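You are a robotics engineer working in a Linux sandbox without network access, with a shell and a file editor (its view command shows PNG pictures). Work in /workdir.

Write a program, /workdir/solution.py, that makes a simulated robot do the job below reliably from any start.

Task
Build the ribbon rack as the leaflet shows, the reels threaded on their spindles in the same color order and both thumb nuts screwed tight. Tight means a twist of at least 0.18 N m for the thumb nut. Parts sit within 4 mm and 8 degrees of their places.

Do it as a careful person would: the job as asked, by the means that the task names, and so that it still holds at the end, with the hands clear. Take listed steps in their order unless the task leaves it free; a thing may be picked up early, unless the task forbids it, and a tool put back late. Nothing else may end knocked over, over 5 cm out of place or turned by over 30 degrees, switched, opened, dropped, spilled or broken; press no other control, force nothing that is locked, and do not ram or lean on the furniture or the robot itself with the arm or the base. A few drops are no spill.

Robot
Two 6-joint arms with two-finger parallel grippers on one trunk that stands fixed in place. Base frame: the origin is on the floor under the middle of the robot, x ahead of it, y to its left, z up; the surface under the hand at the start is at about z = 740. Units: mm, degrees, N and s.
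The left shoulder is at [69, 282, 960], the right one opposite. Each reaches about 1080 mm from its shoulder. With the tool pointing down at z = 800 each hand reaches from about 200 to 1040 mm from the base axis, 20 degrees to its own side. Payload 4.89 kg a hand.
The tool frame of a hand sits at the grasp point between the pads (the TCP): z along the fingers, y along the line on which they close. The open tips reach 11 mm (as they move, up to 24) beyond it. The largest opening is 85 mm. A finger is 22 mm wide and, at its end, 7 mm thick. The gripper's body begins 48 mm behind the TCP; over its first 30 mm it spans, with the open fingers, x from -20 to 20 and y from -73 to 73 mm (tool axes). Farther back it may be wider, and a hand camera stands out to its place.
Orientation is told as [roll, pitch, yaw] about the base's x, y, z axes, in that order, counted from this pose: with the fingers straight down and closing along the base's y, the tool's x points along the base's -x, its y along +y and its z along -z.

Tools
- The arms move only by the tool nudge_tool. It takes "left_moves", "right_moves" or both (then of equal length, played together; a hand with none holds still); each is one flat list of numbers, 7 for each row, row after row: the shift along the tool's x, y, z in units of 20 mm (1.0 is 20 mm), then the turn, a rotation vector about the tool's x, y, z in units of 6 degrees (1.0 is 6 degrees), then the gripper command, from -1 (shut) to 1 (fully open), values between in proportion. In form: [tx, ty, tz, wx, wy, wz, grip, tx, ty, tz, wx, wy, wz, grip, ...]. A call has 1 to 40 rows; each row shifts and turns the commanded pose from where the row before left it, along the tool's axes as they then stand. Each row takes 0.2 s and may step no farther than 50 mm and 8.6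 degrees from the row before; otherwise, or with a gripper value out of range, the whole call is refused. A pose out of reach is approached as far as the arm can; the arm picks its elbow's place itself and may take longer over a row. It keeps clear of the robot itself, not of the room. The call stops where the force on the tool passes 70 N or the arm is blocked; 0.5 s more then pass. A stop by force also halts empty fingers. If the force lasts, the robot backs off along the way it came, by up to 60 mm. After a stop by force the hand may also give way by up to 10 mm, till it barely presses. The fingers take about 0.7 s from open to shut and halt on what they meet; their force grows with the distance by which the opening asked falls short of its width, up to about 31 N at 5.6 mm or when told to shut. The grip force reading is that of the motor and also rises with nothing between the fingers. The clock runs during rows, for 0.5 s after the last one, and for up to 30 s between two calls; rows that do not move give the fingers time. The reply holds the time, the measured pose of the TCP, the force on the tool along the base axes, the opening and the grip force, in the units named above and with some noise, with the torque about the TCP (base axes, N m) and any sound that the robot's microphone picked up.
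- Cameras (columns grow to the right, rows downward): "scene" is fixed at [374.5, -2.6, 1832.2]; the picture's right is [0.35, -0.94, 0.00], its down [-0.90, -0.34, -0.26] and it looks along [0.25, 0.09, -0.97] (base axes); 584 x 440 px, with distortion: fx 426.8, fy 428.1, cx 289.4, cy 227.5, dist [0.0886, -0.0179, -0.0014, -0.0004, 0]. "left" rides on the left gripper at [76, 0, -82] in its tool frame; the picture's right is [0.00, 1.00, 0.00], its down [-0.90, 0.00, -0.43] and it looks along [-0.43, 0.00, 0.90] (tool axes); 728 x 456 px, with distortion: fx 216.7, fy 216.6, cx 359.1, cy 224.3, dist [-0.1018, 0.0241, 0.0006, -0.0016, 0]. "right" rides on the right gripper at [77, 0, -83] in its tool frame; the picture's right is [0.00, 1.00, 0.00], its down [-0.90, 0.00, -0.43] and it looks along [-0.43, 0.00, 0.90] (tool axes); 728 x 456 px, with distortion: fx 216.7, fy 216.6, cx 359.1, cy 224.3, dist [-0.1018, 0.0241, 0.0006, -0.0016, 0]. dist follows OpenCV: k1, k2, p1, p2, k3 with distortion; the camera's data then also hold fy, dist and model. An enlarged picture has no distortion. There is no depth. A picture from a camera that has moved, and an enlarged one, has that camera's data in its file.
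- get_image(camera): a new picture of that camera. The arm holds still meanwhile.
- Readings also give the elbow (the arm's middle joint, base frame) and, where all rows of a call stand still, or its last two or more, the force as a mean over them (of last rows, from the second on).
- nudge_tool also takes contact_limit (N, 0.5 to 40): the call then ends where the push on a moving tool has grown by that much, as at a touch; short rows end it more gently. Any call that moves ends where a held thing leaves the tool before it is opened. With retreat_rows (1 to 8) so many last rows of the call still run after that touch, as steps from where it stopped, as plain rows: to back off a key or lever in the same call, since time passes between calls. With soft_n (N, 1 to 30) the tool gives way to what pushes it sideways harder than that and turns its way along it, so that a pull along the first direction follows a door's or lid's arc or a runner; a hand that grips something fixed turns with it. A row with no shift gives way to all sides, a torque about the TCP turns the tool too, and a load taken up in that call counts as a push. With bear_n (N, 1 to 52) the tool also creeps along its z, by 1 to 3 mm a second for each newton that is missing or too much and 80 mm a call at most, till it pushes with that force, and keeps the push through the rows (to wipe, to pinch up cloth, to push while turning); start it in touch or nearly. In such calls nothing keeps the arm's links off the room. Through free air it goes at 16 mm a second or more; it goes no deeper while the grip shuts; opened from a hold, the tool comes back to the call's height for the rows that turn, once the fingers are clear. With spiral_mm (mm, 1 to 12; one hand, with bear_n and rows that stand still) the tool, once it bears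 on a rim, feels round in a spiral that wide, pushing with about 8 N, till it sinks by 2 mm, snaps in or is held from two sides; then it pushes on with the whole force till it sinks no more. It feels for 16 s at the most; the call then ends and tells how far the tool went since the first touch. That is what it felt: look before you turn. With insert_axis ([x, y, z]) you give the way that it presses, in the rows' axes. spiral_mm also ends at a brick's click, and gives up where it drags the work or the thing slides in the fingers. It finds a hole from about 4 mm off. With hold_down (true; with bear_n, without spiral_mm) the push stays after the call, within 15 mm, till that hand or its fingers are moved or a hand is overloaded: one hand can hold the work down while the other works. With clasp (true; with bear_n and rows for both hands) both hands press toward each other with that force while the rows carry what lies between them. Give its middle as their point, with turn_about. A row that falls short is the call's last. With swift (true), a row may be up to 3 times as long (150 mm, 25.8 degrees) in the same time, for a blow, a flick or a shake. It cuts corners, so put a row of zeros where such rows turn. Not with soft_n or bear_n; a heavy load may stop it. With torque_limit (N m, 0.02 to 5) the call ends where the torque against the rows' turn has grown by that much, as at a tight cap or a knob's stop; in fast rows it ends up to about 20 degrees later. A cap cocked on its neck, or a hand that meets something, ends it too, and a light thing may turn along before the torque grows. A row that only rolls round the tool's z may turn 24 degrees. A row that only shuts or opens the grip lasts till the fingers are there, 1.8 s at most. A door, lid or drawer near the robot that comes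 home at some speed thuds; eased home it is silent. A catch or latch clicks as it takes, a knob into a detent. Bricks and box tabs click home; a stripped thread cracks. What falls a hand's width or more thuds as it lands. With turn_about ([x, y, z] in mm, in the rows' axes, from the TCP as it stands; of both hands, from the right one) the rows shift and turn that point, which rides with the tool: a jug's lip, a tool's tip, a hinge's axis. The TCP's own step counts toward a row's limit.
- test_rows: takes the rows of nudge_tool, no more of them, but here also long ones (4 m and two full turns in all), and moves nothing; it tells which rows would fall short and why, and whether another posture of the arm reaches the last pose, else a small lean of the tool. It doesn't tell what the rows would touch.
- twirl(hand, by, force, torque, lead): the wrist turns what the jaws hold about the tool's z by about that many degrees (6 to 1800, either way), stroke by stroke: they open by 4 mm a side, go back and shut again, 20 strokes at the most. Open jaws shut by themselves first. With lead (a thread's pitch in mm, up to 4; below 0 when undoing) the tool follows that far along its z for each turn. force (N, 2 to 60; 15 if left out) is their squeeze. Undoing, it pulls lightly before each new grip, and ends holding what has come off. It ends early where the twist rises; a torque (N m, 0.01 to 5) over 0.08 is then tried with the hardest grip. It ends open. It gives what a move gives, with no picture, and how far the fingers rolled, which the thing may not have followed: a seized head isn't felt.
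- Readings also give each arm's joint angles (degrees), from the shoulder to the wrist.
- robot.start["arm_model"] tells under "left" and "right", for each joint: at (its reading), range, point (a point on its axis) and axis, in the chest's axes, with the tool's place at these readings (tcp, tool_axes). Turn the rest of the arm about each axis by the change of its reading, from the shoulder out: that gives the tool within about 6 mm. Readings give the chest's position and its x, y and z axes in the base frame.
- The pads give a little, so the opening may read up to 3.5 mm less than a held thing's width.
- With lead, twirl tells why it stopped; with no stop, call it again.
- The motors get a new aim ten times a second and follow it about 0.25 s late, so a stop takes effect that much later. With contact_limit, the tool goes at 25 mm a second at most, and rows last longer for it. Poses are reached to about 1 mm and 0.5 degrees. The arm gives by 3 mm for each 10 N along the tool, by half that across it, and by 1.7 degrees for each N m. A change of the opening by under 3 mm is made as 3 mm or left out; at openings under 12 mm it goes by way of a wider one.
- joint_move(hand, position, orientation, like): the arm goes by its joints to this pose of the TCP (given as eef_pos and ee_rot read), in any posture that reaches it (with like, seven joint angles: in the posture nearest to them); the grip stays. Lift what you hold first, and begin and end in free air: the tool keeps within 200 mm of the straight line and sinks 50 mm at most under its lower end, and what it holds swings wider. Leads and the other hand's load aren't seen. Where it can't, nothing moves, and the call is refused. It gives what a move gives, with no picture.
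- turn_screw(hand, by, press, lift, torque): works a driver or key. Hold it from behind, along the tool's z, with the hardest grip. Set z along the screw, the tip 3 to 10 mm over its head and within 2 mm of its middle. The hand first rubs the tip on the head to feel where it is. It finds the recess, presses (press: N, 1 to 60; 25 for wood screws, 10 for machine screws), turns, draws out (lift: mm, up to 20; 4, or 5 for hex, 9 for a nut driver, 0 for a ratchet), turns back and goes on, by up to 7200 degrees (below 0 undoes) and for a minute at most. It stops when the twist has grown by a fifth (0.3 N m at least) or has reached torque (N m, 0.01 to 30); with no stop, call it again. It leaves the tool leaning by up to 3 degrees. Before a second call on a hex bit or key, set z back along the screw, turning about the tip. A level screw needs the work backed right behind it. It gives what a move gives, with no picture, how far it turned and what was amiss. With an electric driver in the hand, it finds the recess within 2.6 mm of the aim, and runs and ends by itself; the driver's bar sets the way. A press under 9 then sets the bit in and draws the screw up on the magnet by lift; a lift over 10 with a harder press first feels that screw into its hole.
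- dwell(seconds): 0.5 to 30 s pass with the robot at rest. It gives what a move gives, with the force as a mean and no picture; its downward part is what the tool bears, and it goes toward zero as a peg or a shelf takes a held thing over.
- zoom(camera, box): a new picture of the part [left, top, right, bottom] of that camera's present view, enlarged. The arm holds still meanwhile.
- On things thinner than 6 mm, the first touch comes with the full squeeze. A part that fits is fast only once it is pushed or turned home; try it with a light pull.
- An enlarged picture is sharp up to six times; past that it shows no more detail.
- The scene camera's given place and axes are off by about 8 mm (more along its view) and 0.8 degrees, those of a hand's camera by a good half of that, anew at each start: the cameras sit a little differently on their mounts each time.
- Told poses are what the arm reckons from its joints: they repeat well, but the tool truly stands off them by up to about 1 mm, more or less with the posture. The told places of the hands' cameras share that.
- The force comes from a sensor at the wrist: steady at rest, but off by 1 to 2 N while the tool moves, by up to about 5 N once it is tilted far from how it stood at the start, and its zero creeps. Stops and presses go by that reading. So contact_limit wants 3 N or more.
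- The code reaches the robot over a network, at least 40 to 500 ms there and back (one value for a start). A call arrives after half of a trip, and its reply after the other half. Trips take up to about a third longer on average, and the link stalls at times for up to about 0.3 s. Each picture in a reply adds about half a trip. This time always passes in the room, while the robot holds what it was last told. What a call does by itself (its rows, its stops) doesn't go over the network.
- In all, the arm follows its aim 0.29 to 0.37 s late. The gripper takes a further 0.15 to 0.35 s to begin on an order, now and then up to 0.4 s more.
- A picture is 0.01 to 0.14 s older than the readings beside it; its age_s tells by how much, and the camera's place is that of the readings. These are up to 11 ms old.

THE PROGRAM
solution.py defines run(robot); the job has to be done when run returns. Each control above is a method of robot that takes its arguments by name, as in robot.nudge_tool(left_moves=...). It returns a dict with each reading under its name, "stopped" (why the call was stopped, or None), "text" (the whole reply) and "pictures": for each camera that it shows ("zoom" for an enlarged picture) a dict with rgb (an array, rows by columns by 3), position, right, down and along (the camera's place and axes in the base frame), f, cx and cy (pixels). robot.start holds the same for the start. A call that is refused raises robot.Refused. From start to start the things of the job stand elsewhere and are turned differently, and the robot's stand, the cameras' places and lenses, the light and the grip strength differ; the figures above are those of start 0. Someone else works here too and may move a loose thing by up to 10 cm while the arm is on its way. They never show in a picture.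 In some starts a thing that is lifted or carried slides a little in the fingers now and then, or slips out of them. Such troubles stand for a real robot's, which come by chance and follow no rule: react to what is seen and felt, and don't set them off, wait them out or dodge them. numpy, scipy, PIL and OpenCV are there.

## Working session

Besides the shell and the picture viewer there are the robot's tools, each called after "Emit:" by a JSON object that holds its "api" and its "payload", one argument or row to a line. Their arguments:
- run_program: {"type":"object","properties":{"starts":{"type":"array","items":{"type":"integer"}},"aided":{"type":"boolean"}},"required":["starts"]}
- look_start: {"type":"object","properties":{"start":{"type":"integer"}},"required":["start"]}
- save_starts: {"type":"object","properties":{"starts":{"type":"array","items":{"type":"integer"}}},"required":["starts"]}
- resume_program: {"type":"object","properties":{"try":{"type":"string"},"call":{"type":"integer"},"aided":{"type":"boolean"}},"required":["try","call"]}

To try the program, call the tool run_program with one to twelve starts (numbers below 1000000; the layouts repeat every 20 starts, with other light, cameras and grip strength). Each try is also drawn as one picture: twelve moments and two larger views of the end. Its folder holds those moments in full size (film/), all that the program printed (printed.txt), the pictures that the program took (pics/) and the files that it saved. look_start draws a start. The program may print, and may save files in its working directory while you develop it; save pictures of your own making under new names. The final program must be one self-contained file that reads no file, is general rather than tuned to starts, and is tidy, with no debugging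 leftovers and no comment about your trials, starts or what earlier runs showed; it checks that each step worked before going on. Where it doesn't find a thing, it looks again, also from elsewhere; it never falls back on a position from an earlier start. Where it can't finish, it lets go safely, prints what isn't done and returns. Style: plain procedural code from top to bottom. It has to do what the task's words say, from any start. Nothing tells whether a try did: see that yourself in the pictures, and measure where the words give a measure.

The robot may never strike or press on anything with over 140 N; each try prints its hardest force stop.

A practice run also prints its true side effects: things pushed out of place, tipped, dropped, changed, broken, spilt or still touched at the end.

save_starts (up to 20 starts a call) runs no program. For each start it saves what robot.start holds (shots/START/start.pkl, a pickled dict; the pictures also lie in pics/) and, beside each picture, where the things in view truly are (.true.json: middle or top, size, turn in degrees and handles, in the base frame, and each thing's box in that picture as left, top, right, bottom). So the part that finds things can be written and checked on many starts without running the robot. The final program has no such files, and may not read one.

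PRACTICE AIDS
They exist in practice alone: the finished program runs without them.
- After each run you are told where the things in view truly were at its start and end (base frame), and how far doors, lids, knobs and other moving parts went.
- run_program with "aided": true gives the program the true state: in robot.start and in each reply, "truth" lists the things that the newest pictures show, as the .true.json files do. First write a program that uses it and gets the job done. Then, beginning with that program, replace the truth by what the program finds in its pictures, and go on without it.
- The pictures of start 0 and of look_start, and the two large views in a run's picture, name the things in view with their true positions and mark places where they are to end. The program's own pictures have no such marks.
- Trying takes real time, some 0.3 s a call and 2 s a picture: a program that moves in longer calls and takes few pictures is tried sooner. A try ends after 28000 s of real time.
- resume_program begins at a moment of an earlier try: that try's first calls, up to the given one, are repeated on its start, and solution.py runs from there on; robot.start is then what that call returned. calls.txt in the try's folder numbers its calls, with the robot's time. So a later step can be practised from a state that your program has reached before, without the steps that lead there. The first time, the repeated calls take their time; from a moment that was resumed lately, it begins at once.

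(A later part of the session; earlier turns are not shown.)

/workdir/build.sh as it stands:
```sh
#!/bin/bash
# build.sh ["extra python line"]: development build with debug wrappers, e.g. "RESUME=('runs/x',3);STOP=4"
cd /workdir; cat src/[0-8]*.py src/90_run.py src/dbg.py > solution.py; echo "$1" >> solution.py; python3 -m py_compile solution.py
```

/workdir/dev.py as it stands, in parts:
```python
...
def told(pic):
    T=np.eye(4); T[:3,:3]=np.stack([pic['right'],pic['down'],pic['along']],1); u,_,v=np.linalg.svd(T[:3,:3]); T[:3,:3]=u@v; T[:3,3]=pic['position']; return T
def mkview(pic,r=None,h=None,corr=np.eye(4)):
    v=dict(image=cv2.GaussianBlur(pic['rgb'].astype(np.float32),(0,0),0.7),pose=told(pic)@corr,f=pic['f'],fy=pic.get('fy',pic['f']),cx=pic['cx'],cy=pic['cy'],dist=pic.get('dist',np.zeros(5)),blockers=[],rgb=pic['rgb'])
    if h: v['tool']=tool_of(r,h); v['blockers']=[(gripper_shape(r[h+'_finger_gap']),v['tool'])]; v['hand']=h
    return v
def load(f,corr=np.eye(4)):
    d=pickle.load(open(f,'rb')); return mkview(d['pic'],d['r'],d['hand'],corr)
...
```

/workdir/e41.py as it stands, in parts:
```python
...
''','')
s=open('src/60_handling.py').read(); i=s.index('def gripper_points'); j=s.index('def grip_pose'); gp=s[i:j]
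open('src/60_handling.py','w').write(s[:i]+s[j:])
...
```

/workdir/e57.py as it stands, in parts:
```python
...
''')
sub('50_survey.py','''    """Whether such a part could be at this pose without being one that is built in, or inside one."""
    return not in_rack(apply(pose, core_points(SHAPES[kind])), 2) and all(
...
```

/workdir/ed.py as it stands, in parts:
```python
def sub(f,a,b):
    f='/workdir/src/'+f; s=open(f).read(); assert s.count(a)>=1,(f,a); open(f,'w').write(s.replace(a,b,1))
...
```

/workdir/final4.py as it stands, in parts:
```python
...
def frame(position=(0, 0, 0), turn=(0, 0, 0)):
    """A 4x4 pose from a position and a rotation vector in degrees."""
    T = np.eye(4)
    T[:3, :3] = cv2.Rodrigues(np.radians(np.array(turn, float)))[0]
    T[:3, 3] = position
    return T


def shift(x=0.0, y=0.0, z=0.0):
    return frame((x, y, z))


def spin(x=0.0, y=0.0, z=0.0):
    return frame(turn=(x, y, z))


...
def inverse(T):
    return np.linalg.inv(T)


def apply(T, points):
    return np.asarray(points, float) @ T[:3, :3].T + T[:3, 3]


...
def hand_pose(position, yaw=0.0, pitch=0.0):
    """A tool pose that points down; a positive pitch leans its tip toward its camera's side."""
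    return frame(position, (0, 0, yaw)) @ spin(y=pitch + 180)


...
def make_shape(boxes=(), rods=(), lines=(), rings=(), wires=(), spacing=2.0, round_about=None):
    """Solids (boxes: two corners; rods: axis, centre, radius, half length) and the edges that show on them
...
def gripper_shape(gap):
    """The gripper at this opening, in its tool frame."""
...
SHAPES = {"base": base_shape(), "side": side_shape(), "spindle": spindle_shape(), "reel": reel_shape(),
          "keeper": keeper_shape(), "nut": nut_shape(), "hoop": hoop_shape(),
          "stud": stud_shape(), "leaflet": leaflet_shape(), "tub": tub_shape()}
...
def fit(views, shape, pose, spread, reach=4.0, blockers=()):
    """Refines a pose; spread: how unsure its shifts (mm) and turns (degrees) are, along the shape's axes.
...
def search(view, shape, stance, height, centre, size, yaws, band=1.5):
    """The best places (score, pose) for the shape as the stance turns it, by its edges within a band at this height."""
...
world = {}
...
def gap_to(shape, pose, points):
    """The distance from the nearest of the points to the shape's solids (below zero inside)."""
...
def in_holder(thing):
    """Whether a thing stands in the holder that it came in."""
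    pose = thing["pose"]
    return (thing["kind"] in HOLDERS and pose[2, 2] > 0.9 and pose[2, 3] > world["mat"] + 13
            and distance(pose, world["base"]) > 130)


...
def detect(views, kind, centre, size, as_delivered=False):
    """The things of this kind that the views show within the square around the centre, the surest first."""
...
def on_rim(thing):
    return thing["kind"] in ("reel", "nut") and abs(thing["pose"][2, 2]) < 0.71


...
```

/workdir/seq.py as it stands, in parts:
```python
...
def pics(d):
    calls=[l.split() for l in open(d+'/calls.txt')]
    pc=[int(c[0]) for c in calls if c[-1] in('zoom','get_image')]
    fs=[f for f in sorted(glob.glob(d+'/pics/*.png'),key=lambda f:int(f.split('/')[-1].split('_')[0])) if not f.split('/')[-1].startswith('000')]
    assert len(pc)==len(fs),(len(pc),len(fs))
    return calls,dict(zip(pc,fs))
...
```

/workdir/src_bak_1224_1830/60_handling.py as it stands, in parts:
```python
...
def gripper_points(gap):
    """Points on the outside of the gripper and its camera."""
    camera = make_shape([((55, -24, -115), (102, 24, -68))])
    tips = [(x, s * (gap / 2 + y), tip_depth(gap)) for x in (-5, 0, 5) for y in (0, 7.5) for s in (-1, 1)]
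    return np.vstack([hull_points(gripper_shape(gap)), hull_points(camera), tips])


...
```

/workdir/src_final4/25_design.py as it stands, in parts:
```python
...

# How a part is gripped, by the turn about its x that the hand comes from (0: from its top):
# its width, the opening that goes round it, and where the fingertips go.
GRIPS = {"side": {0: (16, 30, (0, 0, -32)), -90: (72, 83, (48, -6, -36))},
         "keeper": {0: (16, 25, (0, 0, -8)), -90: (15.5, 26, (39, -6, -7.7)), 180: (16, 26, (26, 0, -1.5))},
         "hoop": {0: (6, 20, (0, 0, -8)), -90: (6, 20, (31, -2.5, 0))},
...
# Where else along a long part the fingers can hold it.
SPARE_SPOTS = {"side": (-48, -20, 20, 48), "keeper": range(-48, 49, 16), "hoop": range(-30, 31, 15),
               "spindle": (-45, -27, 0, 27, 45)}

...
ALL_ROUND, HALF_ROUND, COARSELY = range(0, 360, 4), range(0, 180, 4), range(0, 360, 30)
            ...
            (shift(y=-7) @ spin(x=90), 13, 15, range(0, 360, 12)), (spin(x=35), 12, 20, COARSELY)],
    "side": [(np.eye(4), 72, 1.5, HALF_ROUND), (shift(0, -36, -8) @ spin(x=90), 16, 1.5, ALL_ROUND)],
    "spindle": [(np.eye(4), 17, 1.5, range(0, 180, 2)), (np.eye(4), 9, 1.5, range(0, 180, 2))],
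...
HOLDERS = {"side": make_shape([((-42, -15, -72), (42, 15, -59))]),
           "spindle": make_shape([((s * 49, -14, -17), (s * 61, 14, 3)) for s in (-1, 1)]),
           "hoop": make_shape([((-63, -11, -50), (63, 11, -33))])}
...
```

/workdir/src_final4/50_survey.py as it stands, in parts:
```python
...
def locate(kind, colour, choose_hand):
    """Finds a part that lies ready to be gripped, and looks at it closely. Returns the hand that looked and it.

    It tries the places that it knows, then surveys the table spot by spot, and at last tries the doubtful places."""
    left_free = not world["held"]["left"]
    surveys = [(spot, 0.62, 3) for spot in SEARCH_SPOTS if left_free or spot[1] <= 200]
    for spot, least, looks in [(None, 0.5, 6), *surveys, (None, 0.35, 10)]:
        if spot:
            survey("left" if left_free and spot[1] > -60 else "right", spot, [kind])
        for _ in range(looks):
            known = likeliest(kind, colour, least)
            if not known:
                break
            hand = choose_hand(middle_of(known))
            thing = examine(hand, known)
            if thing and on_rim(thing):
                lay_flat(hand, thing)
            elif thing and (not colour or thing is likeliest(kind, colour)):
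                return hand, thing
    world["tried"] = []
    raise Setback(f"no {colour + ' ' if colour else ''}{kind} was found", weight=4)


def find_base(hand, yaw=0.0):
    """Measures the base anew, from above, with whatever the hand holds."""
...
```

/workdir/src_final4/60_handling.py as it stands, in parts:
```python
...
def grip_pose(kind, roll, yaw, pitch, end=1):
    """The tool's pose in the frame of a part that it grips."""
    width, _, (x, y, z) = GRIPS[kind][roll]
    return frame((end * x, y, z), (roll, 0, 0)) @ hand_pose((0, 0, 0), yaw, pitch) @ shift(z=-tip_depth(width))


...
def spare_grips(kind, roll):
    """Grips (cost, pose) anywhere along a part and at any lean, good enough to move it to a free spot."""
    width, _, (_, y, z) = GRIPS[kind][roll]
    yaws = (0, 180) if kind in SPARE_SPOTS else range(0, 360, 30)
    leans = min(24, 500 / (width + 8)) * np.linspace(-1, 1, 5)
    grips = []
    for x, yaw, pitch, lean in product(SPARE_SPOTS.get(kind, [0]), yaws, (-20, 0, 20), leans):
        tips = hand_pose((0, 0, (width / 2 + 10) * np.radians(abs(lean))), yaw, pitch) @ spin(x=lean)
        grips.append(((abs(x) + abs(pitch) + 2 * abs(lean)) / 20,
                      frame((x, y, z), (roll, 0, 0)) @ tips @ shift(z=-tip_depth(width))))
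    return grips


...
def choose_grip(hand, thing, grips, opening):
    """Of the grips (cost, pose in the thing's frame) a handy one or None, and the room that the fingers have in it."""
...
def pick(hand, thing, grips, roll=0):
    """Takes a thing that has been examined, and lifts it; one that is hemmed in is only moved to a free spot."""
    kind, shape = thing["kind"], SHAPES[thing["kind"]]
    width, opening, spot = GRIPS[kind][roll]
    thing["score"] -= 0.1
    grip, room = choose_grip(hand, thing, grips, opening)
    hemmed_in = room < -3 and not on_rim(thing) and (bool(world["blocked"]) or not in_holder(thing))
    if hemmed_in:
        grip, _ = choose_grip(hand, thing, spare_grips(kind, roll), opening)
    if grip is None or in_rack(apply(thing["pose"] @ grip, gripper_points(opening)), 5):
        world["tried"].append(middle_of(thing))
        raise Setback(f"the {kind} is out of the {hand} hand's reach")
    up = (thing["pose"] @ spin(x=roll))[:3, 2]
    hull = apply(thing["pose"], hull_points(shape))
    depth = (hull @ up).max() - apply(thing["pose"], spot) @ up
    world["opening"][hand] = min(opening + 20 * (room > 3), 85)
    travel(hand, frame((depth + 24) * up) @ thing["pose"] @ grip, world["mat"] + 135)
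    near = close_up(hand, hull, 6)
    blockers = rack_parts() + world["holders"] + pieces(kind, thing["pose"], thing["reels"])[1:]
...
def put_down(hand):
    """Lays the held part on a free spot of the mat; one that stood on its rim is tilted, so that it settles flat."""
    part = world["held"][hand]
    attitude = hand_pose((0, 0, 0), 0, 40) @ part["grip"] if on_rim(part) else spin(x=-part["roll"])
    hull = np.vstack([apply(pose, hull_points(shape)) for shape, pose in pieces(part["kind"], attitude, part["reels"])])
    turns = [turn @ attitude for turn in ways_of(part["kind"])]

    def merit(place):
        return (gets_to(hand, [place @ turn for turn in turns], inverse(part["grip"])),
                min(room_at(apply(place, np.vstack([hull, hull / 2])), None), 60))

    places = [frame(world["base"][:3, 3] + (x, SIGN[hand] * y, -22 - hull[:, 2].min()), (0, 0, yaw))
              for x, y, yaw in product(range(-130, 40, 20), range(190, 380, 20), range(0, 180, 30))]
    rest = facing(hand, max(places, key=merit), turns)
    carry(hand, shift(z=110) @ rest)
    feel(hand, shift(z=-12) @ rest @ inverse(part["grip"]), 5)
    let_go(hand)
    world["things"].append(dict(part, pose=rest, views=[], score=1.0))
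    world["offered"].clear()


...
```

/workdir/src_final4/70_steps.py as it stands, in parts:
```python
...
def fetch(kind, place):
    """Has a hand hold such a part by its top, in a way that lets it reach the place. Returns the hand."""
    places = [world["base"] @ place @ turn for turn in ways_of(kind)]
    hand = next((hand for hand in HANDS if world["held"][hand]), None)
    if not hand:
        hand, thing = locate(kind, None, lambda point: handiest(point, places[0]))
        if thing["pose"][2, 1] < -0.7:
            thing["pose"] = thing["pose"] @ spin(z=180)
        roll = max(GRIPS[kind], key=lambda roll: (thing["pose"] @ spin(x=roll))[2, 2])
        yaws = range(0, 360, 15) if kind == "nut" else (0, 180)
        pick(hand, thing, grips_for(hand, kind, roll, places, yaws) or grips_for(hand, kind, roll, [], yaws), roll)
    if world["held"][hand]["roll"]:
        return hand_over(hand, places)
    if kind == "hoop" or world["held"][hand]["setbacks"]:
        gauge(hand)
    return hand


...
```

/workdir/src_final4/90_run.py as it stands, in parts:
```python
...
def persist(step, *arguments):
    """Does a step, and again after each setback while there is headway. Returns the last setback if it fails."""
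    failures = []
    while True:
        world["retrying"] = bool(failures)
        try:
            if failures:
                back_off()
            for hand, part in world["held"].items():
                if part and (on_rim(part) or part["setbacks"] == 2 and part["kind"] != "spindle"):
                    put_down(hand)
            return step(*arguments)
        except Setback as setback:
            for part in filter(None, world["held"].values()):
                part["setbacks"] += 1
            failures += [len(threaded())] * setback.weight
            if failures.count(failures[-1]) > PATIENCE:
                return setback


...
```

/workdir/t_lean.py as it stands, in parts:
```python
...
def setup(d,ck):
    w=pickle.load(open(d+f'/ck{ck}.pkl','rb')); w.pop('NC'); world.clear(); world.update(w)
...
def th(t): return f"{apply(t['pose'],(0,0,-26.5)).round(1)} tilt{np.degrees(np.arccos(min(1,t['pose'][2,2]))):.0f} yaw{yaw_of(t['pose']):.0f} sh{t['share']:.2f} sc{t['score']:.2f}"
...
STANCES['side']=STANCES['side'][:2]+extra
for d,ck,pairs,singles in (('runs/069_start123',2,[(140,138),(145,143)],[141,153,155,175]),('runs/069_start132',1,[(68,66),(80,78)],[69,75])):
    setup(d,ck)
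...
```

View /workdir/v/m.png

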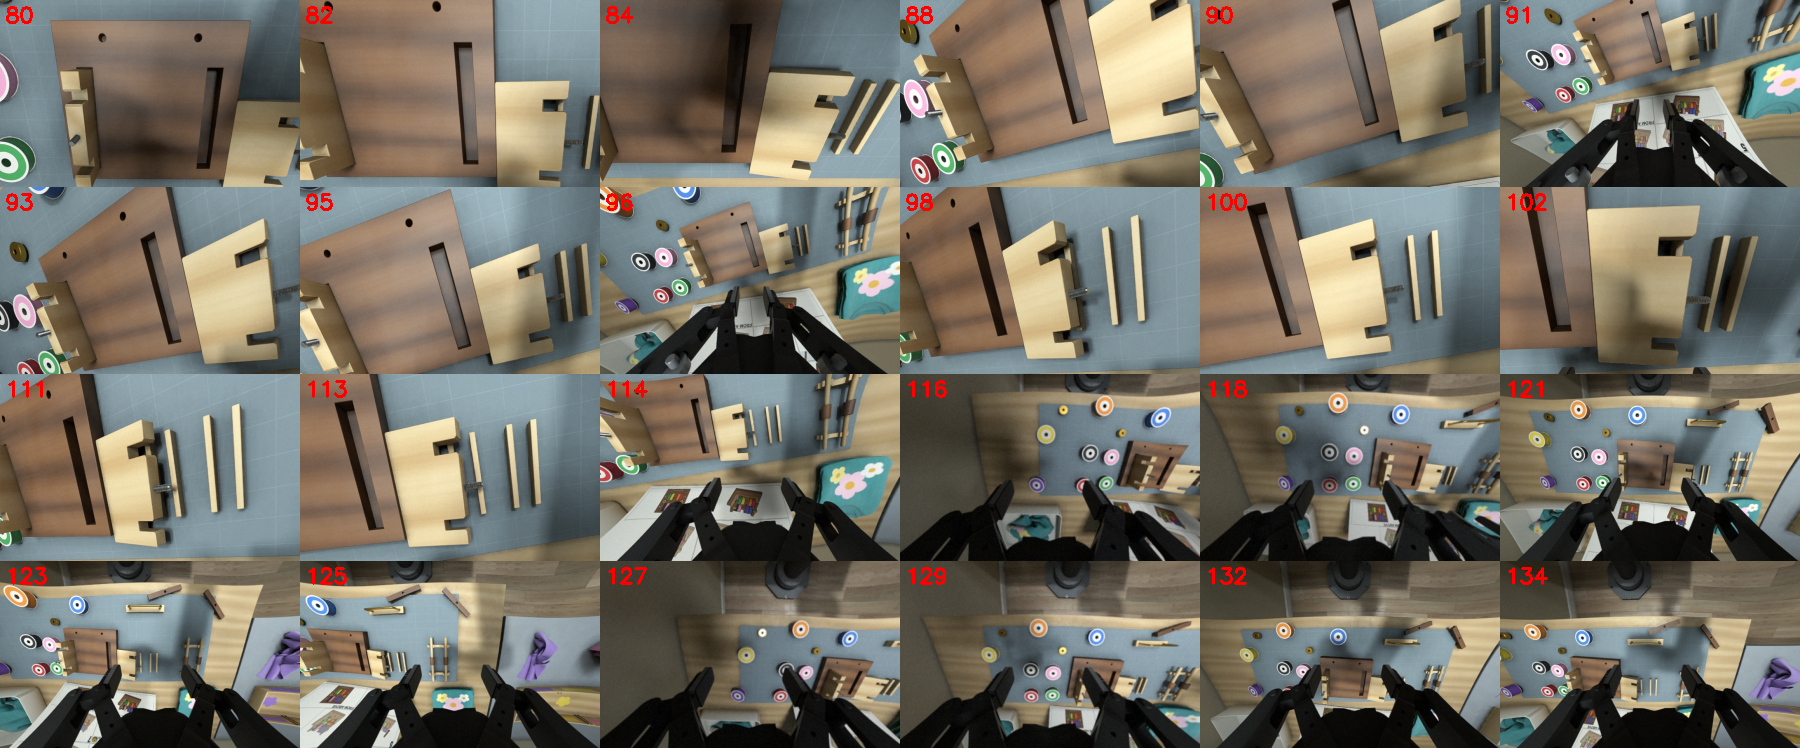

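```bash
cd /workdir && python3 - <<'EOF'
import glob,re,collections
picks=collections.Counter(); slips=collections.Counter(); rows=[]
for f in sorted(glob.glob('runs/0[3-6]*/log.txt')):
    t=open(f).read()
    if 'FORCED' in t: continue
    last=None
    for l in t.split('\n'):
        m=re.match(r'\[(\d+) (\d+)s\] pick (\w+) ([a-z]+)',l)
        if m: picks[m[4]]+=1; last=(int(m[1]),int(m[2]))
        m=re.match(r'\[(\d+) (\d+)s\] SETBACK the (\w+) slipped',l)
        if m: slips[m[3]]+=1; rows.append((f.split('/')[1],m[3],int(m[1])-last[0] if last else None))
for k in picks: print(k,picks[k],slips[k],round(100*slips[k]/picks[k],1))
print([r for r in rows if r[1]=='nut'])
EOF
cat t_lean.out
```

```text
side 226 6 2.7
spindle 210 0 0.0
reel 855 13 1.5
keeper 212 5 2.4
nut 234 10 4.3
hoop 98 2 2.0
[('043_start265', 'nut', 33), ('046_start285', 'nut', 1), ('048_start106', 'nut', 28), ('048_start106', 'nut', 39), ('048_start319', 'nut', 2), ('058_start414', 'nut', 1), ('058_start414', 'nut', 1), ('058_start415', 'nut', 17), ('058_start421', 'nut', 1), ('066_start346', 'nut', 1)]
runs/069_start123 140 [array([830.,  -1., 779.]), array([ 798., -169.,  797.])] 17.4 ['[828.9   0.5 780. ] tilt57 yaw0 sh0.87 sc0.74', '[828.9   0.5 780. ] tilt57 yaw0 sh0.87 sc0.74', '[828.9   0.5 780. ] tilt57 yaw0 sh0.87 sc0.74']
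runs/069_start123 140 [array([830.,  -1., 779.]), array([ 798., -169.,  797.])] 36.3 ['[828.9   0.5 779.9] tilt57 yaw0 sh0.87 sc0.71', '[829.    1.5 781.4] tilt61 yaw-0 sh0.74 sc0.61', '[828.7   0.6 795.9] tilt120 yaw1 sh0.50 sc0.46']
runs/069_start123 145 [array([830.,  -1., 779.]), array([ 798., -169.,  797.])] 16.9 ['[828.7   1.5 781.7] tilt61 yaw-0 sh0.74 sc0.63', '[828.6   1.3 792.7] tilt115 yaw0 sh0.62 sc0.57']
```

```bash
cd /workdir && for r in 058_start414 046_start285 058_start421 066_start346 048_start319; do echo == $r; grep -B5 "nut slipped" runs/$r/log.txt | cut -c1-260; done; cat t_lean.out
```

```text
== 058_start414
[509 1210s] examine right nut@511,-51,762 t0 0.86 -> ('nut@513,-51,762 t0 0.96', 1.0)
[509 1210s] choose_grip 24 [-0.   -0.   15.09  0.   -0.   30.  ] room 8
[513 1219s]   call nudge_tool right {'contact_limit': 6} [513.4, -51.0, 777.1] F [-0.5, -0.3, 0.1] M [0.04, -0.04, 0.02] gap 35.5 | 
[515 1222s] pick right nut@513,-51,762 t0 0.86 [513.4  -51.18 762.1   -0.01  -0.04   0.  ] gap 25.6 share 0.94
[516 1224s]   call nudge_tool right {} [512.8, -51.1, 912.9] F [-0.7, -0.1, -0.4] M [0.0, -0.1, 0.0] gap 0.0 | stopped in row 6 (right hand): the held thing left the tool
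[516 1224s] SETBACK the nut slipped out of the right hand
[522 1232s] examine right nut@513,-51,762 t0 1.00 -> ('nut@504,-37,762 t0 0.96', 1.0)
[522 1232s] choose_grip 24 [-0.   -0.   15.09  0.   -0.   30.  ] room 8
[526 1240s]   call nudge_tool right {'contact_limit': 6} [503.4, -37.0, 776.2] F [-0.8, 0.3, -0.1] M [-0.03, -0.1, 0.02] gap 34.9 | 
[528 1243s] pick right nut@504,-37,762 t0 0.86 [503.58 -36.75 761.84  -0.05  -0.03   0.  ] gap 25.3 share 0.92
[529 1246s]   call nudge_tool right {} [544.2, -38.2, 936.6] F [-0.8, 0.0, -0.4] M [-0.02, -0.09, 0.0] gap 0.0 | heard: thud / stopped in row 10 (right hand): the held thing left the tool
[529 1246s] SETBACK the nut slipped out of the right hand
== 046_start285
[434 850s] examine left nut@741,222,762 t0 0.88 -> ('nut@742,223,762 t0 0.96', 1.0)
[434 850s] choose_grip 24 [-0.    0.   15.09  0.   -0.    0.  ] room 8
[438 857s]   call nudge_tool left {'contact_limit': 6} [741.9, 223.0, 776.8] F [-0.1, -0.3, 0.5] M [0.04, -0.02, 0.03] gap 34.7 | 
[440 861s] pick left nut@742,223,762 t0 0.86 [741.8  223.04 762.02   0.01   0.01   0.  ] gap 26.1 share 0.93
[441 862s]   call nudge_tool left {} [742.0, 223.1, 908.6] F [-0.5, 0.2, 0.2] M [-0.02, -0.07, 0.0] gap 0.0 | stopped in row 6 (left hand): the held thing left the tool
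[441 862s] SETBACK the nut slipped out of the left hand
== 058_start421
[509 1318s] examine left nut@561,94,763 t0 0.70 -> ('nut@562,95,763 t0 0.96', 1.0)
[509 1318s] choose_grip 24 [ -0.     0.    15.09  -0.    -0.   -15.  ] room 8
[513 1328s]   call nudge_tool left {'contact_limit': 6} [563.0, 94.8, 777.4] F [0.3, 0.5, -0.1] M [-0.06, 0.08, 0.03] gap 34.8 | 
[515 1332s] pick left nut@562,95,763 t0 0.86 [562.25  95.34 762.51   0.01  -0.03   0.  ] gap 25.5 share 0.96
[516 1335s]   call nudge_tool left {} [653.0, 17.5, 942.9] F [-0.4, -0.5, 0.2] M [0.07, -0.03, 0.01] gap 0.0 | heard: thud / stopped in row 13 (left hand): the held thing left the tool
[516 1335s] SETBACK the nut slipped out of the left hand
== 066_start346
[517 1254s] examine right nut@507,-10,762 t0 0.77 -> ('nut@506,-10,762 t0 0.97', 1.0)
[517 1254s] choose_grip 24 [-0.   -0.   15.09  0.   -0.   30.  ] room 8
[521 1263s]   call nudge_tool right {'contact_limit': 6} [505.6, -9.1, 776.3] F [0.0, -0.9, 0.2] M [0.14, 0.02, 0.0] gap 35.3 | 
[523 1266s] pick right nut@506,-10,762 t0 0.87 [506.23  -9.53 761.61  -0.06  -0.01   0.  ] gap 25.8 share 0.94
[524 1268s]   call nudge_tool right {} [505.0, -9.2, 931.9] F [0.1, -0.7, 0.0] M [0.09, 0.03, -0.04] gap 0.0 | heard: thud / stopped in row 8 (right hand): the held thing left the tool
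[524 1268s] SETBACK the nut slipped out of the right hand
== 048_start319
[545 1304s] examine right nut@373,-192,756 t45 0.84 -> ('nut@373,-192,756 t48 0.83', 0.9)
[545 1304s] choose_grip 30 [ -0.    16.84   5.48 -50.54  50.54  79.33] room 8
[549 1316s]   call nudge_tool right {'contact_limit': 6} [379.9, -191.6, 772.5] F [0.9, 0.3, 1.2] M [-0.05, 0.04, -0.02] gap 34.8 | 
[551 1319s] pick right nut@373,-192,756 t48 0.73 [ 373.06 -192.24  756.11   37.71  -37.34  -83.66] gap 25.2 share 0.96
[553 1326s]   call nudge_tool right {'contact_limit': 5} [452.5, -238.3, 831.6] F [0.6, 0.9, 1.5] M [-0.13, -0.12, 0.08] gap 0.0 | stopped in row 14 (right hand): the held thing left the tool
[553 1326s] SETBACK the nut slipped out of the right hand
runs/069_start123 140 [array([830.,  -1., 779.]), array([ 798., -169.,  797.])] 17.4 ['[828.9   0.5 780. ] tilt57 yaw0 sh0.87 sc0.74', '[828.9   0.5 780. ] tilt57 yaw0 sh0.87 sc0.74', '[828.9   0.5 780. ] tilt57 yaw0 sh0.87 sc0.74']
runs/069_start123 140 [array([830.,  -1., 779.]), array([ 798., -169.,  797.])] 36.3 ['[828.9   0.5 779.9] tilt57 yaw0 sh0.87 sc0.71', '[829.    1.5 781.4] tilt61 yaw-0 sh0.74 sc0.61', '[828.7   0.6 795.9] tilt120 yaw1 sh0.50 sc0.46']
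runs/069_start123 145 [array([830.,  -1., 779.]), array([ 798., -169.,  797.])] 16.9 ['[828.7   1.5 781.7] tilt61 yaw-0 sh0.74 sc0.63', '[828.6   1.3 792.7] tilt115 yaw0 sh0.62 sc0.57']
runs/069_start123 145 [array([830.,  -1., 779.]), array([ 798., -169.,  797.])] 34.4 ['[828.7   0.6 780.1] tilt57 yaw0 sh0.85 sc0.71', '[828.7   0.6 780.1] tilt57 yaw0 sh0.85 sc0.70', '[828.6   1.3 792.7] tilt115 yaw0 sh0.62 sc0.55']
```

```bash
cd /workdir && cat ed.py && python3 - <<'EOF'
from ed import sub
sub('src/25_design.py','''# How a part is gripped, by the turn about its x that the hand comes from (0: from its top):
# its width, the opening that goes round it, and where the fingertips go.
GRIPS = {"side": {0: (16, 30, (0, 0, -32)), -90: (72, 83, (48, -6, -36))},''',
'''# How a part is gripped, by the turn about its x that the hand comes from (0: from its top):
# its width, the opening that goes round it, and where the fingertips go. A leaning side is taken by its stud.
BY_STUD = -45
GRIPS = {"side": {0: (16, 30, (0, 0, -32)), BY_STUD: (6, 22, (0, -3, 11.5)), -90: (72, 83, (48, -6, -36))},''')
sub('src/25_design.py','''SPARE_SPOTS = {"side": (-48, -20, 20, 48), "keeper": range(-48, 49, 16), "hoop": range(-30, 31, 15),
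               "spindle": (-45, -27, 0, 27, 45)}''','''SPARE_SPOTS = {"keeper": range(-48, 49, 16), "hoop": range(-30, 31, 15), "spindle": (-45, -27, 0, 27, 45)}''')
sub('src/25_design.py','''(shift(0, -36, -8) @ spin(x=90), 16, 1.5, ALL_ROUND)],''','''(shift(0, -36, -8) @ spin(x=90), 16, 1.5, ALL_ROUND),
             *((spin(x=lean), height, 9, ALL_ROUND) for lean, height in ((25, 70), (45, 59), (63, 42)))],''')
sub('src/60_handling.py','''    width, _, (_, y, z) = GRIPS[kind][roll]
    yaws = (0, 180) if kind in SPARE_SPOTS''','''    if roll == BY_STUD:
        grips = [grip_pose(kind, roll, yaw, pitch) for yaw in (90, 270) for pitch in range(-20, 21, 10)]
        return [(-2 * grip[2, 0], grip) for grip in grips]
    width, _, (_, y, z) = GRIPS[kind][roll]
    yaws = (0, 180) if kind in SPARE_SPOTS''')
sub('src/60_handling.py','''    width, opening, spot = GRIPS[kind][roll]
    thing["score"] -= 0.1
    grip, room = choose_grip(hand, thing, grips, opening)
    hemmed_in = room < -3 and not on_rim(thing) and (bool(world["blocked"]) or not in_holder(thing))
    if hemmed_in:
''','''    thing["score"] -= 0.1
    grip, room = choose_grip(hand, thing, grips, GRIPS[kind][roll][1])
    hemmed_in = roll == BY_STUD or room < -3 and not on_rim(thing) and (bool(world["blocked"]) or not in_holder(thing))
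    roll = BY_STUD if hemmed_in and kind == "side" else roll
    width, opening, spot = GRIPS[kind][roll]
    if hemmed_in:
''')
sub('src/60_handling.py','''    attitude = hand_pose((0, 0, 0), 0, 40) @ part["grip"] if on_rim(part) else spin(x=-part["roll"])
''','''    attitude = np.eye(4) if part["roll"] == BY_STUD else spin(x=-part["roll"])
    if on_rim(part):
        attitude = hand_pose((0, 0, 0), 0, 40) @ part["grip"]
''')
sub('src/70_steps.py','''if thing["pose"][2, 1] < -0.7:''','''if thing["pose"][2, 1] < -0.3:''')
sub('src/90_run.py','''if part and (on_rim(part) or part["setbacks"] == 2 and part["kind"] != "spindle"):''',
'''if part and (on_rim(part) or part["roll"] == BY_STUD
                             or part["setbacks"] == 2 and part["kind"] != "spindle"):''')
EOF
cat t_lean.out | cut -c1-330; cat > t_lean5.py <<'EOF'
import sys,time,json
from dev import *
import seq
exec(open('t_lean.py').read().split('extra=')[0].split('from dev import *')[1])
d='runs/067_start468'; setup('runs/069_start468',2)
calls,P=seq.pics(d)
def view(n,h):
    f=P[n]; pic=json.load(open(f[:-3]+'json')); pic['rgb']=cv2.imread(f)[:,:,::-1]
    v=mkview(pic,corr=world['correction'][h]); v['hand']=h; v['tool']=told(pic)@inverse(world['mount'][h]); v['blockers']=[(gripper_shape(35),v['tool'])]; return v
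world['things']=[t for t in world['things'] if t['kind']!='side']
world['holders'].append((HOLDERS['side'],frame((775,155,820))))
for a,b in ((100,98),(113,111)):
    views=[view(a,'left'),view(b,'left')]; t0=time.time()
    if a>110:
        c,s=search(views[0],SHAPES['base'],np.eye(4),770,(735,0),200,range(-10,11))[0][::-1]; world['base'],s=fit(views,SHAPES['base'],c,(5,5,1,0,0,2),8); print('base',world['base'][:3,3],s)
    f=detect(views,'side',np.array((775,130,770.)),83); print(a,round(time.time()-t0),[th(t) for t in f[:3]])
    t=f[0]
    if t['pose'][2,1]<-0.3: t['pose']=t['pose']@spin(z=180)
    roll=max(GRIPS['side'],key=lambda roll:(t['pose']@spin(x=roll))[2,2])
    g,room=choose_grip('left',t,[(0,grip_pose('side',roll,y,p,e)) for y in (0,180) for p in (0,-16,16) for e in (1,-1)],GRIPS['side'][roll][1]); print('roll',roll,'room',room)
    g,room=choose_grip('left',t,spare_grips('side',BY_STUD),22); T=t['pose']@g; print('stud room',room,T[:3,3],'z',T[:3,2],'x',T[:3,0],'own clearance',gap_to(make_shape(SHAPES['side']['boxes']) ,t['pose'],apply(T,gripper_points(6))))
EOF
python3 t_lean5.py
```

```text
def sub(f,a,b):
    f='/workdir/src/'+f; s=open(f).read(); assert s.count(a)>=1,(f,a); open(f,'w').write(s.replace(a,b,1))
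def cut(f,a,b,new):
    """replace from marker a up to (not incl.) marker b"""
    f='/workdir/src/'+f; s=open(f).read(); i=s.index(a); j=s.index(b,i+1) if b else len(s); open(f,'w').write(s[:i]+new+s[j:])
runs/069_start123 140 [array([830.,  -1., 779.]), array([ 798., -169.,  797.])] 17.4 ['[828.9   0.5 780. ] tilt57 yaw0 sh0.87 sc0.74', '[828.9   0.5 780. ] tilt57 yaw0 sh0.87 sc0.74', '[828.9   0.5 780. ] tilt57 yaw0 sh0.87 sc0.74']
runs/069_start123 140 [array([830.,  -1., 779.]), array([ 798., -169.,  797.])] 36.3 ['[828.9   0.5 779.9] tilt57 yaw0 sh0.87 sc0.71', '[829.    1.5 781.4] tilt61 yaw-0 sh0.74 sc0.61', '[828.7   0.6 795.9] tilt120 yaw1 sh0.50 sc0.46']
runs/069_start123 145 [array([830.,  -1., 779.]), array([ 798., -169.,  797.])] 16.9 ['[828.7   1.5 781.7] tilt61 yaw-0 sh0.74 sc0.63', '[828.6   1.3 792.7] tilt115 yaw0 sh0.62 sc0.57']
runs/069_start123 145 [array([830.,  -1., 779.]), array([ 798., -169.,  797.])] 34.4 ['[828.7   0.6 780.1] tilt57 yaw0 sh0.85 sc0.71', '[828.7   0.6 780.1] tilt57 yaw0 sh0.85 sc0.70', '[828.6   1.3 792.7] tilt115 yaw0 sh0.62 sc0.55']
100 5 ['[780.9 143.4 770.9] tilt78 yaw180 sh0.92 sc0.85']
roll -90 room -5.199081222542304
Traceback (most recent call last):
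  File "<stdin>", line 2, in <module>
  File "/workdir/ed.py", line 2, in sub
    f='/workdir/src/'+f; s=open(f).read(); assert s.count(a)>=1,(f,a); open(f,'w').write(s.replace(a,b,1))
                           ~~~~^^^
FileNotFoundError: [Errno 2] No such file or directory: '/workdir/src/src/25_design.py'
Traceback (most recent call last):
  File "/workdir/t_lean5.py", line 21, in <module>
    g,room=choose_grip('left',t,spare_grips('side',BY_STUD),22); T=t['pose']@g; print('stud room',room,T[:3,3],'z',T[:3,2],'x',T[:3,0],'own clearance',gap_to(make_shape(SHAPES['side']['boxes']) ,t['pose'],apply(T,gripper_points(6))))
                                                   ^^^^^^^
NameError: name 'BY_STUD' is not defined
```

```bash
cd /workdir && pkill -f t_lean.py; python3 - <<'EOF'
from ed import sub
sub('25_design.py','''# How a part is gripped, by the turn about its x that the hand comes from (0: from its top):
# its width, the opening that goes round it, and where the fingertips go.
GRIPS = {"side": {0: (16, 30, (0, 0, -32)), -90: (72, 83, (48, -6, -36))},''',
'''# How a part is gripped, by the turn about its x that the hand comes from (0: from its top):
# its width, the opening that goes round it, and where the fingertips go. A leaning side is taken by its stud.
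BY_STUD = -45
GRIPS = {"side": {0: (16, 30, (0, 0, -32)), BY_STUD: (6, 22, (0, -3, 11.5)), -90: (72, 83, (48, -6, -36))},''')
sub('25_design.py','''SPARE_SPOTS = {"side": (-48, -20, 20, 48), "keeper": range(-48, 49, 16), "hoop": range(-30, 31, 15),
               "spindle": (-45, -27, 0, 27, 45)}''','''SPARE_SPOTS = {"keeper": range(-48, 49, 16), "hoop": range(-30, 31, 15), "spindle": (-45, -27, 0, 27, 45)}''')
sub('25_design.py','''(shift(0, -36, -8) @ spin(x=90), 16, 1.5, ALL_ROUND)],''','''(shift(0, -36, -8) @ spin(x=90), 16, 1.5, ALL_ROUND),
             *((spin(x=lean), height, 9, ALL_ROUND) for lean, height in ((25, 70), (45, 59), (63, 42)))],''')
sub('60_handling.py','''    width, _, (_, y, z) = GRIPS[kind][roll]
    yaws = (0, 180) if kind in SPARE_SPOTS''','''    if roll == BY_STUD:
        grips = [grip_pose(kind, roll, yaw, pitch) for yaw in (90, 270) for pitch in range(-20, 21, 10)]
        return [(-2 * grip[2, 0], grip) for grip in grips]
    width, _, (_, y, z) = GRIPS[kind][roll]
    yaws = (0, 180) if kind in SPARE_SPOTS''')
sub('60_handling.py','''    width, opening, spot = GRIPS[kind][roll]
    thing["score"] -= 0.1
    grip, room = choose_grip(hand, thing, grips, opening)
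    hemmed_in = room < -3 and not on_rim(thing) and (bool(world["blocked"]) or not in_holder(thing))
    if hemmed_in:
''','''    thing["score"] -= 0.1
    grip, room = choose_grip(hand, thing, grips, GRIPS[kind][roll][1])
    hemmed_in = roll == BY_STUD or room < -3 and not on_rim(thing) and (bool(world["blocked"]) or not in_holder(thing))
    roll = BY_STUD if hemmed_in and kind == "side" else roll
    width, opening, spot = GRIPS[kind][roll]
    if hemmed_in:
''')
sub('60_handling.py','''    attitude = hand_pose((0, 0, 0), 0, 40) @ part["grip"] if on_rim(part) else spin(x=-part["roll"])
''','''    attitude = np.eye(4) if part["roll"] == BY_STUD else spin(x=-part["roll"])
    if on_rim(part):
        attitude = hand_pose((0, 0, 0), 0, 40) @ part["grip"]
''')
sub('70_steps.py','''if thing["pose"][2, 1] < -0.7:''','''if thing["pose"][2, 1] < -0.3:''')
sub('90_run.py','''if part and (on_rim(part) or part["setbacks"] == 2 and part["kind"] != "spindle"):''',
'''if part and (on_rim(part) or part["roll"] == BY_STUD
                             or part["setbacks"] == 2 and part["kind"] != "spindle"):''')
EOF
sed -i "s/^STANCES\['side'\]=.*//; s/^extra=eval.*/extra=None/" t_lean.py
sed -i "s/for d,ck,pairs,singles in (('runs\/069_start123',2,\[(140,138),(145,143)\],\[141,153,155,175\]),/for d,ck,pairs,singles in (('runs\/069_start123',2,[],[141,175]),/; s/\[(68,66),(80,78)\]/[(80,78)]/" t_lean.py
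(python3 t_lean.py > t_lean.out 2>&1 &); python3 t_lean5.py; sleep 60; cut -c1-400 t_lean.out
```

```text
100 19 ['[780.9 143.4 770.9] tilt78 yaw180 sh0.92 sc0.85', '[780.9 143.4 770.9] tilt78 yaw180 sh0.92 sc0.80']
roll -90 room -5.199081222542304
stud room 8 [781.12 186.89 799.51] z [-0.   -0.23 -0.97] x [ 0.    0.97 -0.23] own clearance 1.9532326043375292
base [732.93 -16.96 769.78] 0.8805194805194805
113 20 ['[781.9 123.9 766.5] tilt77 yaw176 sh0.90 sc0.83']
roll -90 room -7.930911638833663
stud room 8 [785.34 166.65 796.05] z [-0.03 -0.21 -0.98] x [ 0.06  0.98 -0.21] own clearance 1.953232604337586
runs/069_start123 141 38.6 ['[828.7   0.3 779.9] tilt58 yaw0 sh0.76 sc0.66', '[828.7   0.3 779.9] tilt58 yaw0 sh0.76 sc0.65', '[828.6   0.8 783.1] tilt95 yaw0 sh0.53 sc0.51']
runs/069_start123 175 37.9 ['[829.6   0.  779.1] tilt58 yaw-1 sh0.75 sc0.65', '[829.4   0.1 786.1] tilt91 yaw-1 sh0.55 sc0.52']
runs/069_start132 80 [array([723., 231., 792.]), array([725., 267., 794.])] 9.4 ['[725.3 268.9 792.9] tilt0 yaw0 sh0.86 sc0.85', '[725.3 267.8 793. ] tilt3 yaw0 sh0.82 sc0.75', '[723.2 231.6 791.5] tilt43 yaw-180 sh0.87 sc0.74']
runs/069_start132 80 [array([723., 231., 792.]), array([725., 267., 794.])] 19.5 ['[725.3 268.9 792.9] tilt0 yaw0 sh0.86 sc0.78', '[723.2 231.6 791.5] tilt43 yaw-180 sh0.86 sc0.75', '[723.2 231.6 791.5] tilt43 yaw-180 sh0.86 sc0.72']
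```

```bash
cd /workdir && pkill -f t_lean.py; python3 - <<'EOF'
from ed import sub
sub('50_survey.py','''    left_free = not world["held"]["left"]
''','''    left_free = not world["held"]["left"]
    # A grip that failed beside the base may have shifted it.
    if world["retrying"] and left_free:
        find_base("left")
''')
EOF
./build.sh "MAXSET=10;LIMIT=300;STOP=3;RESUME=('runs/069_start468',2,79,('side',781,143))"
```

```text
(no output)
```

Emit:
{"api": "resume_program", "payload": {
  "try": "runs/067_start468",
  "call": 79,
  "aided": true
}}

```text
start 468: the program ran to its end; ended at 379 s after 42 calls; force stops 0; side effects: none; picture: runs/071_start468/film.png
truly, at the start (base frame, mm): rack base middle [735.0, 0.0, 759.0], turned -90.0 degrees; slotted side middle [775.0, 155.0, 793.0], turned -90.0 degrees; keeper strip middle [533.0, 249.0, 752.0], turned -160.0 degrees; slotted side middle [775.0, 215.0, 793.0], turned -90.0 degrees; keeper strip middle [566.0, 422.0, 752.0], turned -44.0 degrees; spindle middle [765.0, 336.0, 765.0], turned 90.0 degrees; ribbon reel middle [808.0, -265.0, 759.0], turned -63.0 degrees; ribbon reel middle [542.0, -230.0, 759.0], turned 123.0 degrees; ribbon reel middle [632.0, -406.0, 759.0], turned 15.0 degrees; ribbon reel middle [800.0, -180.0, 759.0], turned -90.0 degrees; spindle middle [765.0, 386.0, 765.0], turned 90.0 degrees; ribbon reel middle [567.0, -39.0, 759.0], turned -148.0 degrees; ribbon reel middle [807.0, -437.0, 757.0], turned -150.0 degrees; ribbon reel middle [700.0, -180.0, 759.0], turned -90.0 degrees; ribbon reel middle [688.0, -260.0, 759.0], turned 2.0 degrees; guide hoop middle [585.0, 185.0, 774.0], turned -90.0 degrees
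truly, at the end (base frame, mm): rack base middle [735.0, 0.0, 759.0], turned -90.0 degrees; slotted side middle [749.0, 69.0, 797.0], turned 90.0 degrees; keeper strip middle [533.0, 249.0, 752.0], turned -160.0 degrees; slotted side middle [749.0, -69.0, 797.0], turned -90.0 degrees; keeper strip middle [566.0, 422.0, 752.0], turned -44.0 degrees; spindle middle [765.0, 336.0, 765.0], turned 90.0 degrees; ribbon reel middle [808.0, -265.0, 759.0], turned -63.0 degrees; ribbon reel middle [542.0, -230.0, 759.0], turned 123.0 degrees; ribbon reel middle [632.0, -406.0, 759.0], turned 15.0 degrees; ribbon reel middle [800.0, -180.0, 759.0], turned -90.0 degrees; spindle middle [765.0, 386.0, 765.0], turned 90.0 degrees; ribbon reel middle [567.0, -39.0, 759.0], turned -148.0 degrees; ribbon reel middle [807.0, -437.0, 757.0], turned -150.0 degrees; ribbon reel middle [700.0, -180.0, 759.0], turned -90.0 degrees; ribbon reel middle [688.0, -260.0, 759.0], turned 2.0 degrees; guide hoop middle [585.0, 185.0, 774.0], turned -90.0 degrees
The ribbon rack is built.
```

```bash
cd /workdir && cut -c1-230 runs/071_start468/log.txt | head -40; ./build.sh "MAXSET=14;LIMIT=330;STOP=3;DROP={'side':(1,4,20)}"
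```

```text
[79 244s] === step 2 fit_side ('left',)
[79 244s] landed left side False
[83 250s] examine left side@781,143,760 t0 1.00 -> ('side@781,170,776 t78 0.80', 0.92, 'TE', '[-0.  -0.4 -0.1]')
[83 250s] choose_grip 28 [-48.     9.73 -36.     0.   127.28 127.28] room -5.2
[83 250s] choose_grip 10 [  0.    19.25  21.88 -50.54  50.54  79.33] room 8
[87 290s]   call nudge_tool left {'contact_limit': 6} [781.3, 187.9, 798.8] F [-0.3, 0.5, 1.0] M [-0.03, -0.05, 0.03] gap 22.4 | 
[91 303s]   call nudge_tool left {'contact_limit': 5} [641.1, 319.1, 931.4] F [0.0, -1.0, 1.4] M [0.18, -0.22, -0.04] gap 0.0 | heard: thud / stopped in row 6 (left hand): the held thing left the tool
[91 303s] SETBACK the side slipped out of the left hand
[93 306s] landed left side False
[95 311s] find_base [734.96  -0.56 769.55   0.     0.    -0.22] 1.0
[99 319s] examine left side@625,310,776 t78 1.00 -> ('side@625,309,820 t0 0.92', 0.95, 'TE', '[-0.1 -0.7  0.5]')
[99 319s] choose_grip 14 [  0.    -0.    -7.46   0.    -0.   180.  ] room 8
[103 338s]   call nudge_tool left {'contact_limit': 6} [624.8, 309.4, 812.5] F [0.0, 0.0, 0.6] M [0.03, -0.03, 0.01] gap 29.9 | 
[105 342s] pick left side@625,309,820 t0 0.82 [624.87 309.26 820.     0.11  -0.08 120.11] gap 16.1 share 0.92
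[107 347s] find_base [734.92  -0.52 769.59   0.     0.    -0.17] 0.99
[108 347s] measure_held left side [ -0.32  -0.78   7.46  -0.23   0.5  179.81] 0.93 TE [ 0.3 -1.4 -0.1]
[111 354s] measure_held left side [  0.07  -0.97   7.64  -0.19   0.38 179.7 ] 0.98 TE [-0.  -0.7  0. ]
[113 357s] measure_held left side [ -0.48  -1.13   7.51  -0.15   0.34 179.67] 0.94 TE [-0.2 -0.8  0.4]
[113 357s] line_up left err [ 0.1  -0.31  0.31] [ 0.08 -0.19  0.14]
[113 357s] line_up
[114 363s]   call nudge_tool left {'contact_limit': 5.0} [749.2, 69.3, 816.5] F [-0.3, 0.3, 4.8] M [0.0, 0.06, 0.02] gap 16.1 | 
[114 363s] lower high 0.41
[120 374s] sight_part side [ 0.25  0.14  0.32 -0.21  0.02  0.22] 0.97 TE [-0.1 -0.5  0.4]
[121 379s] real time 191.71209716796875
```

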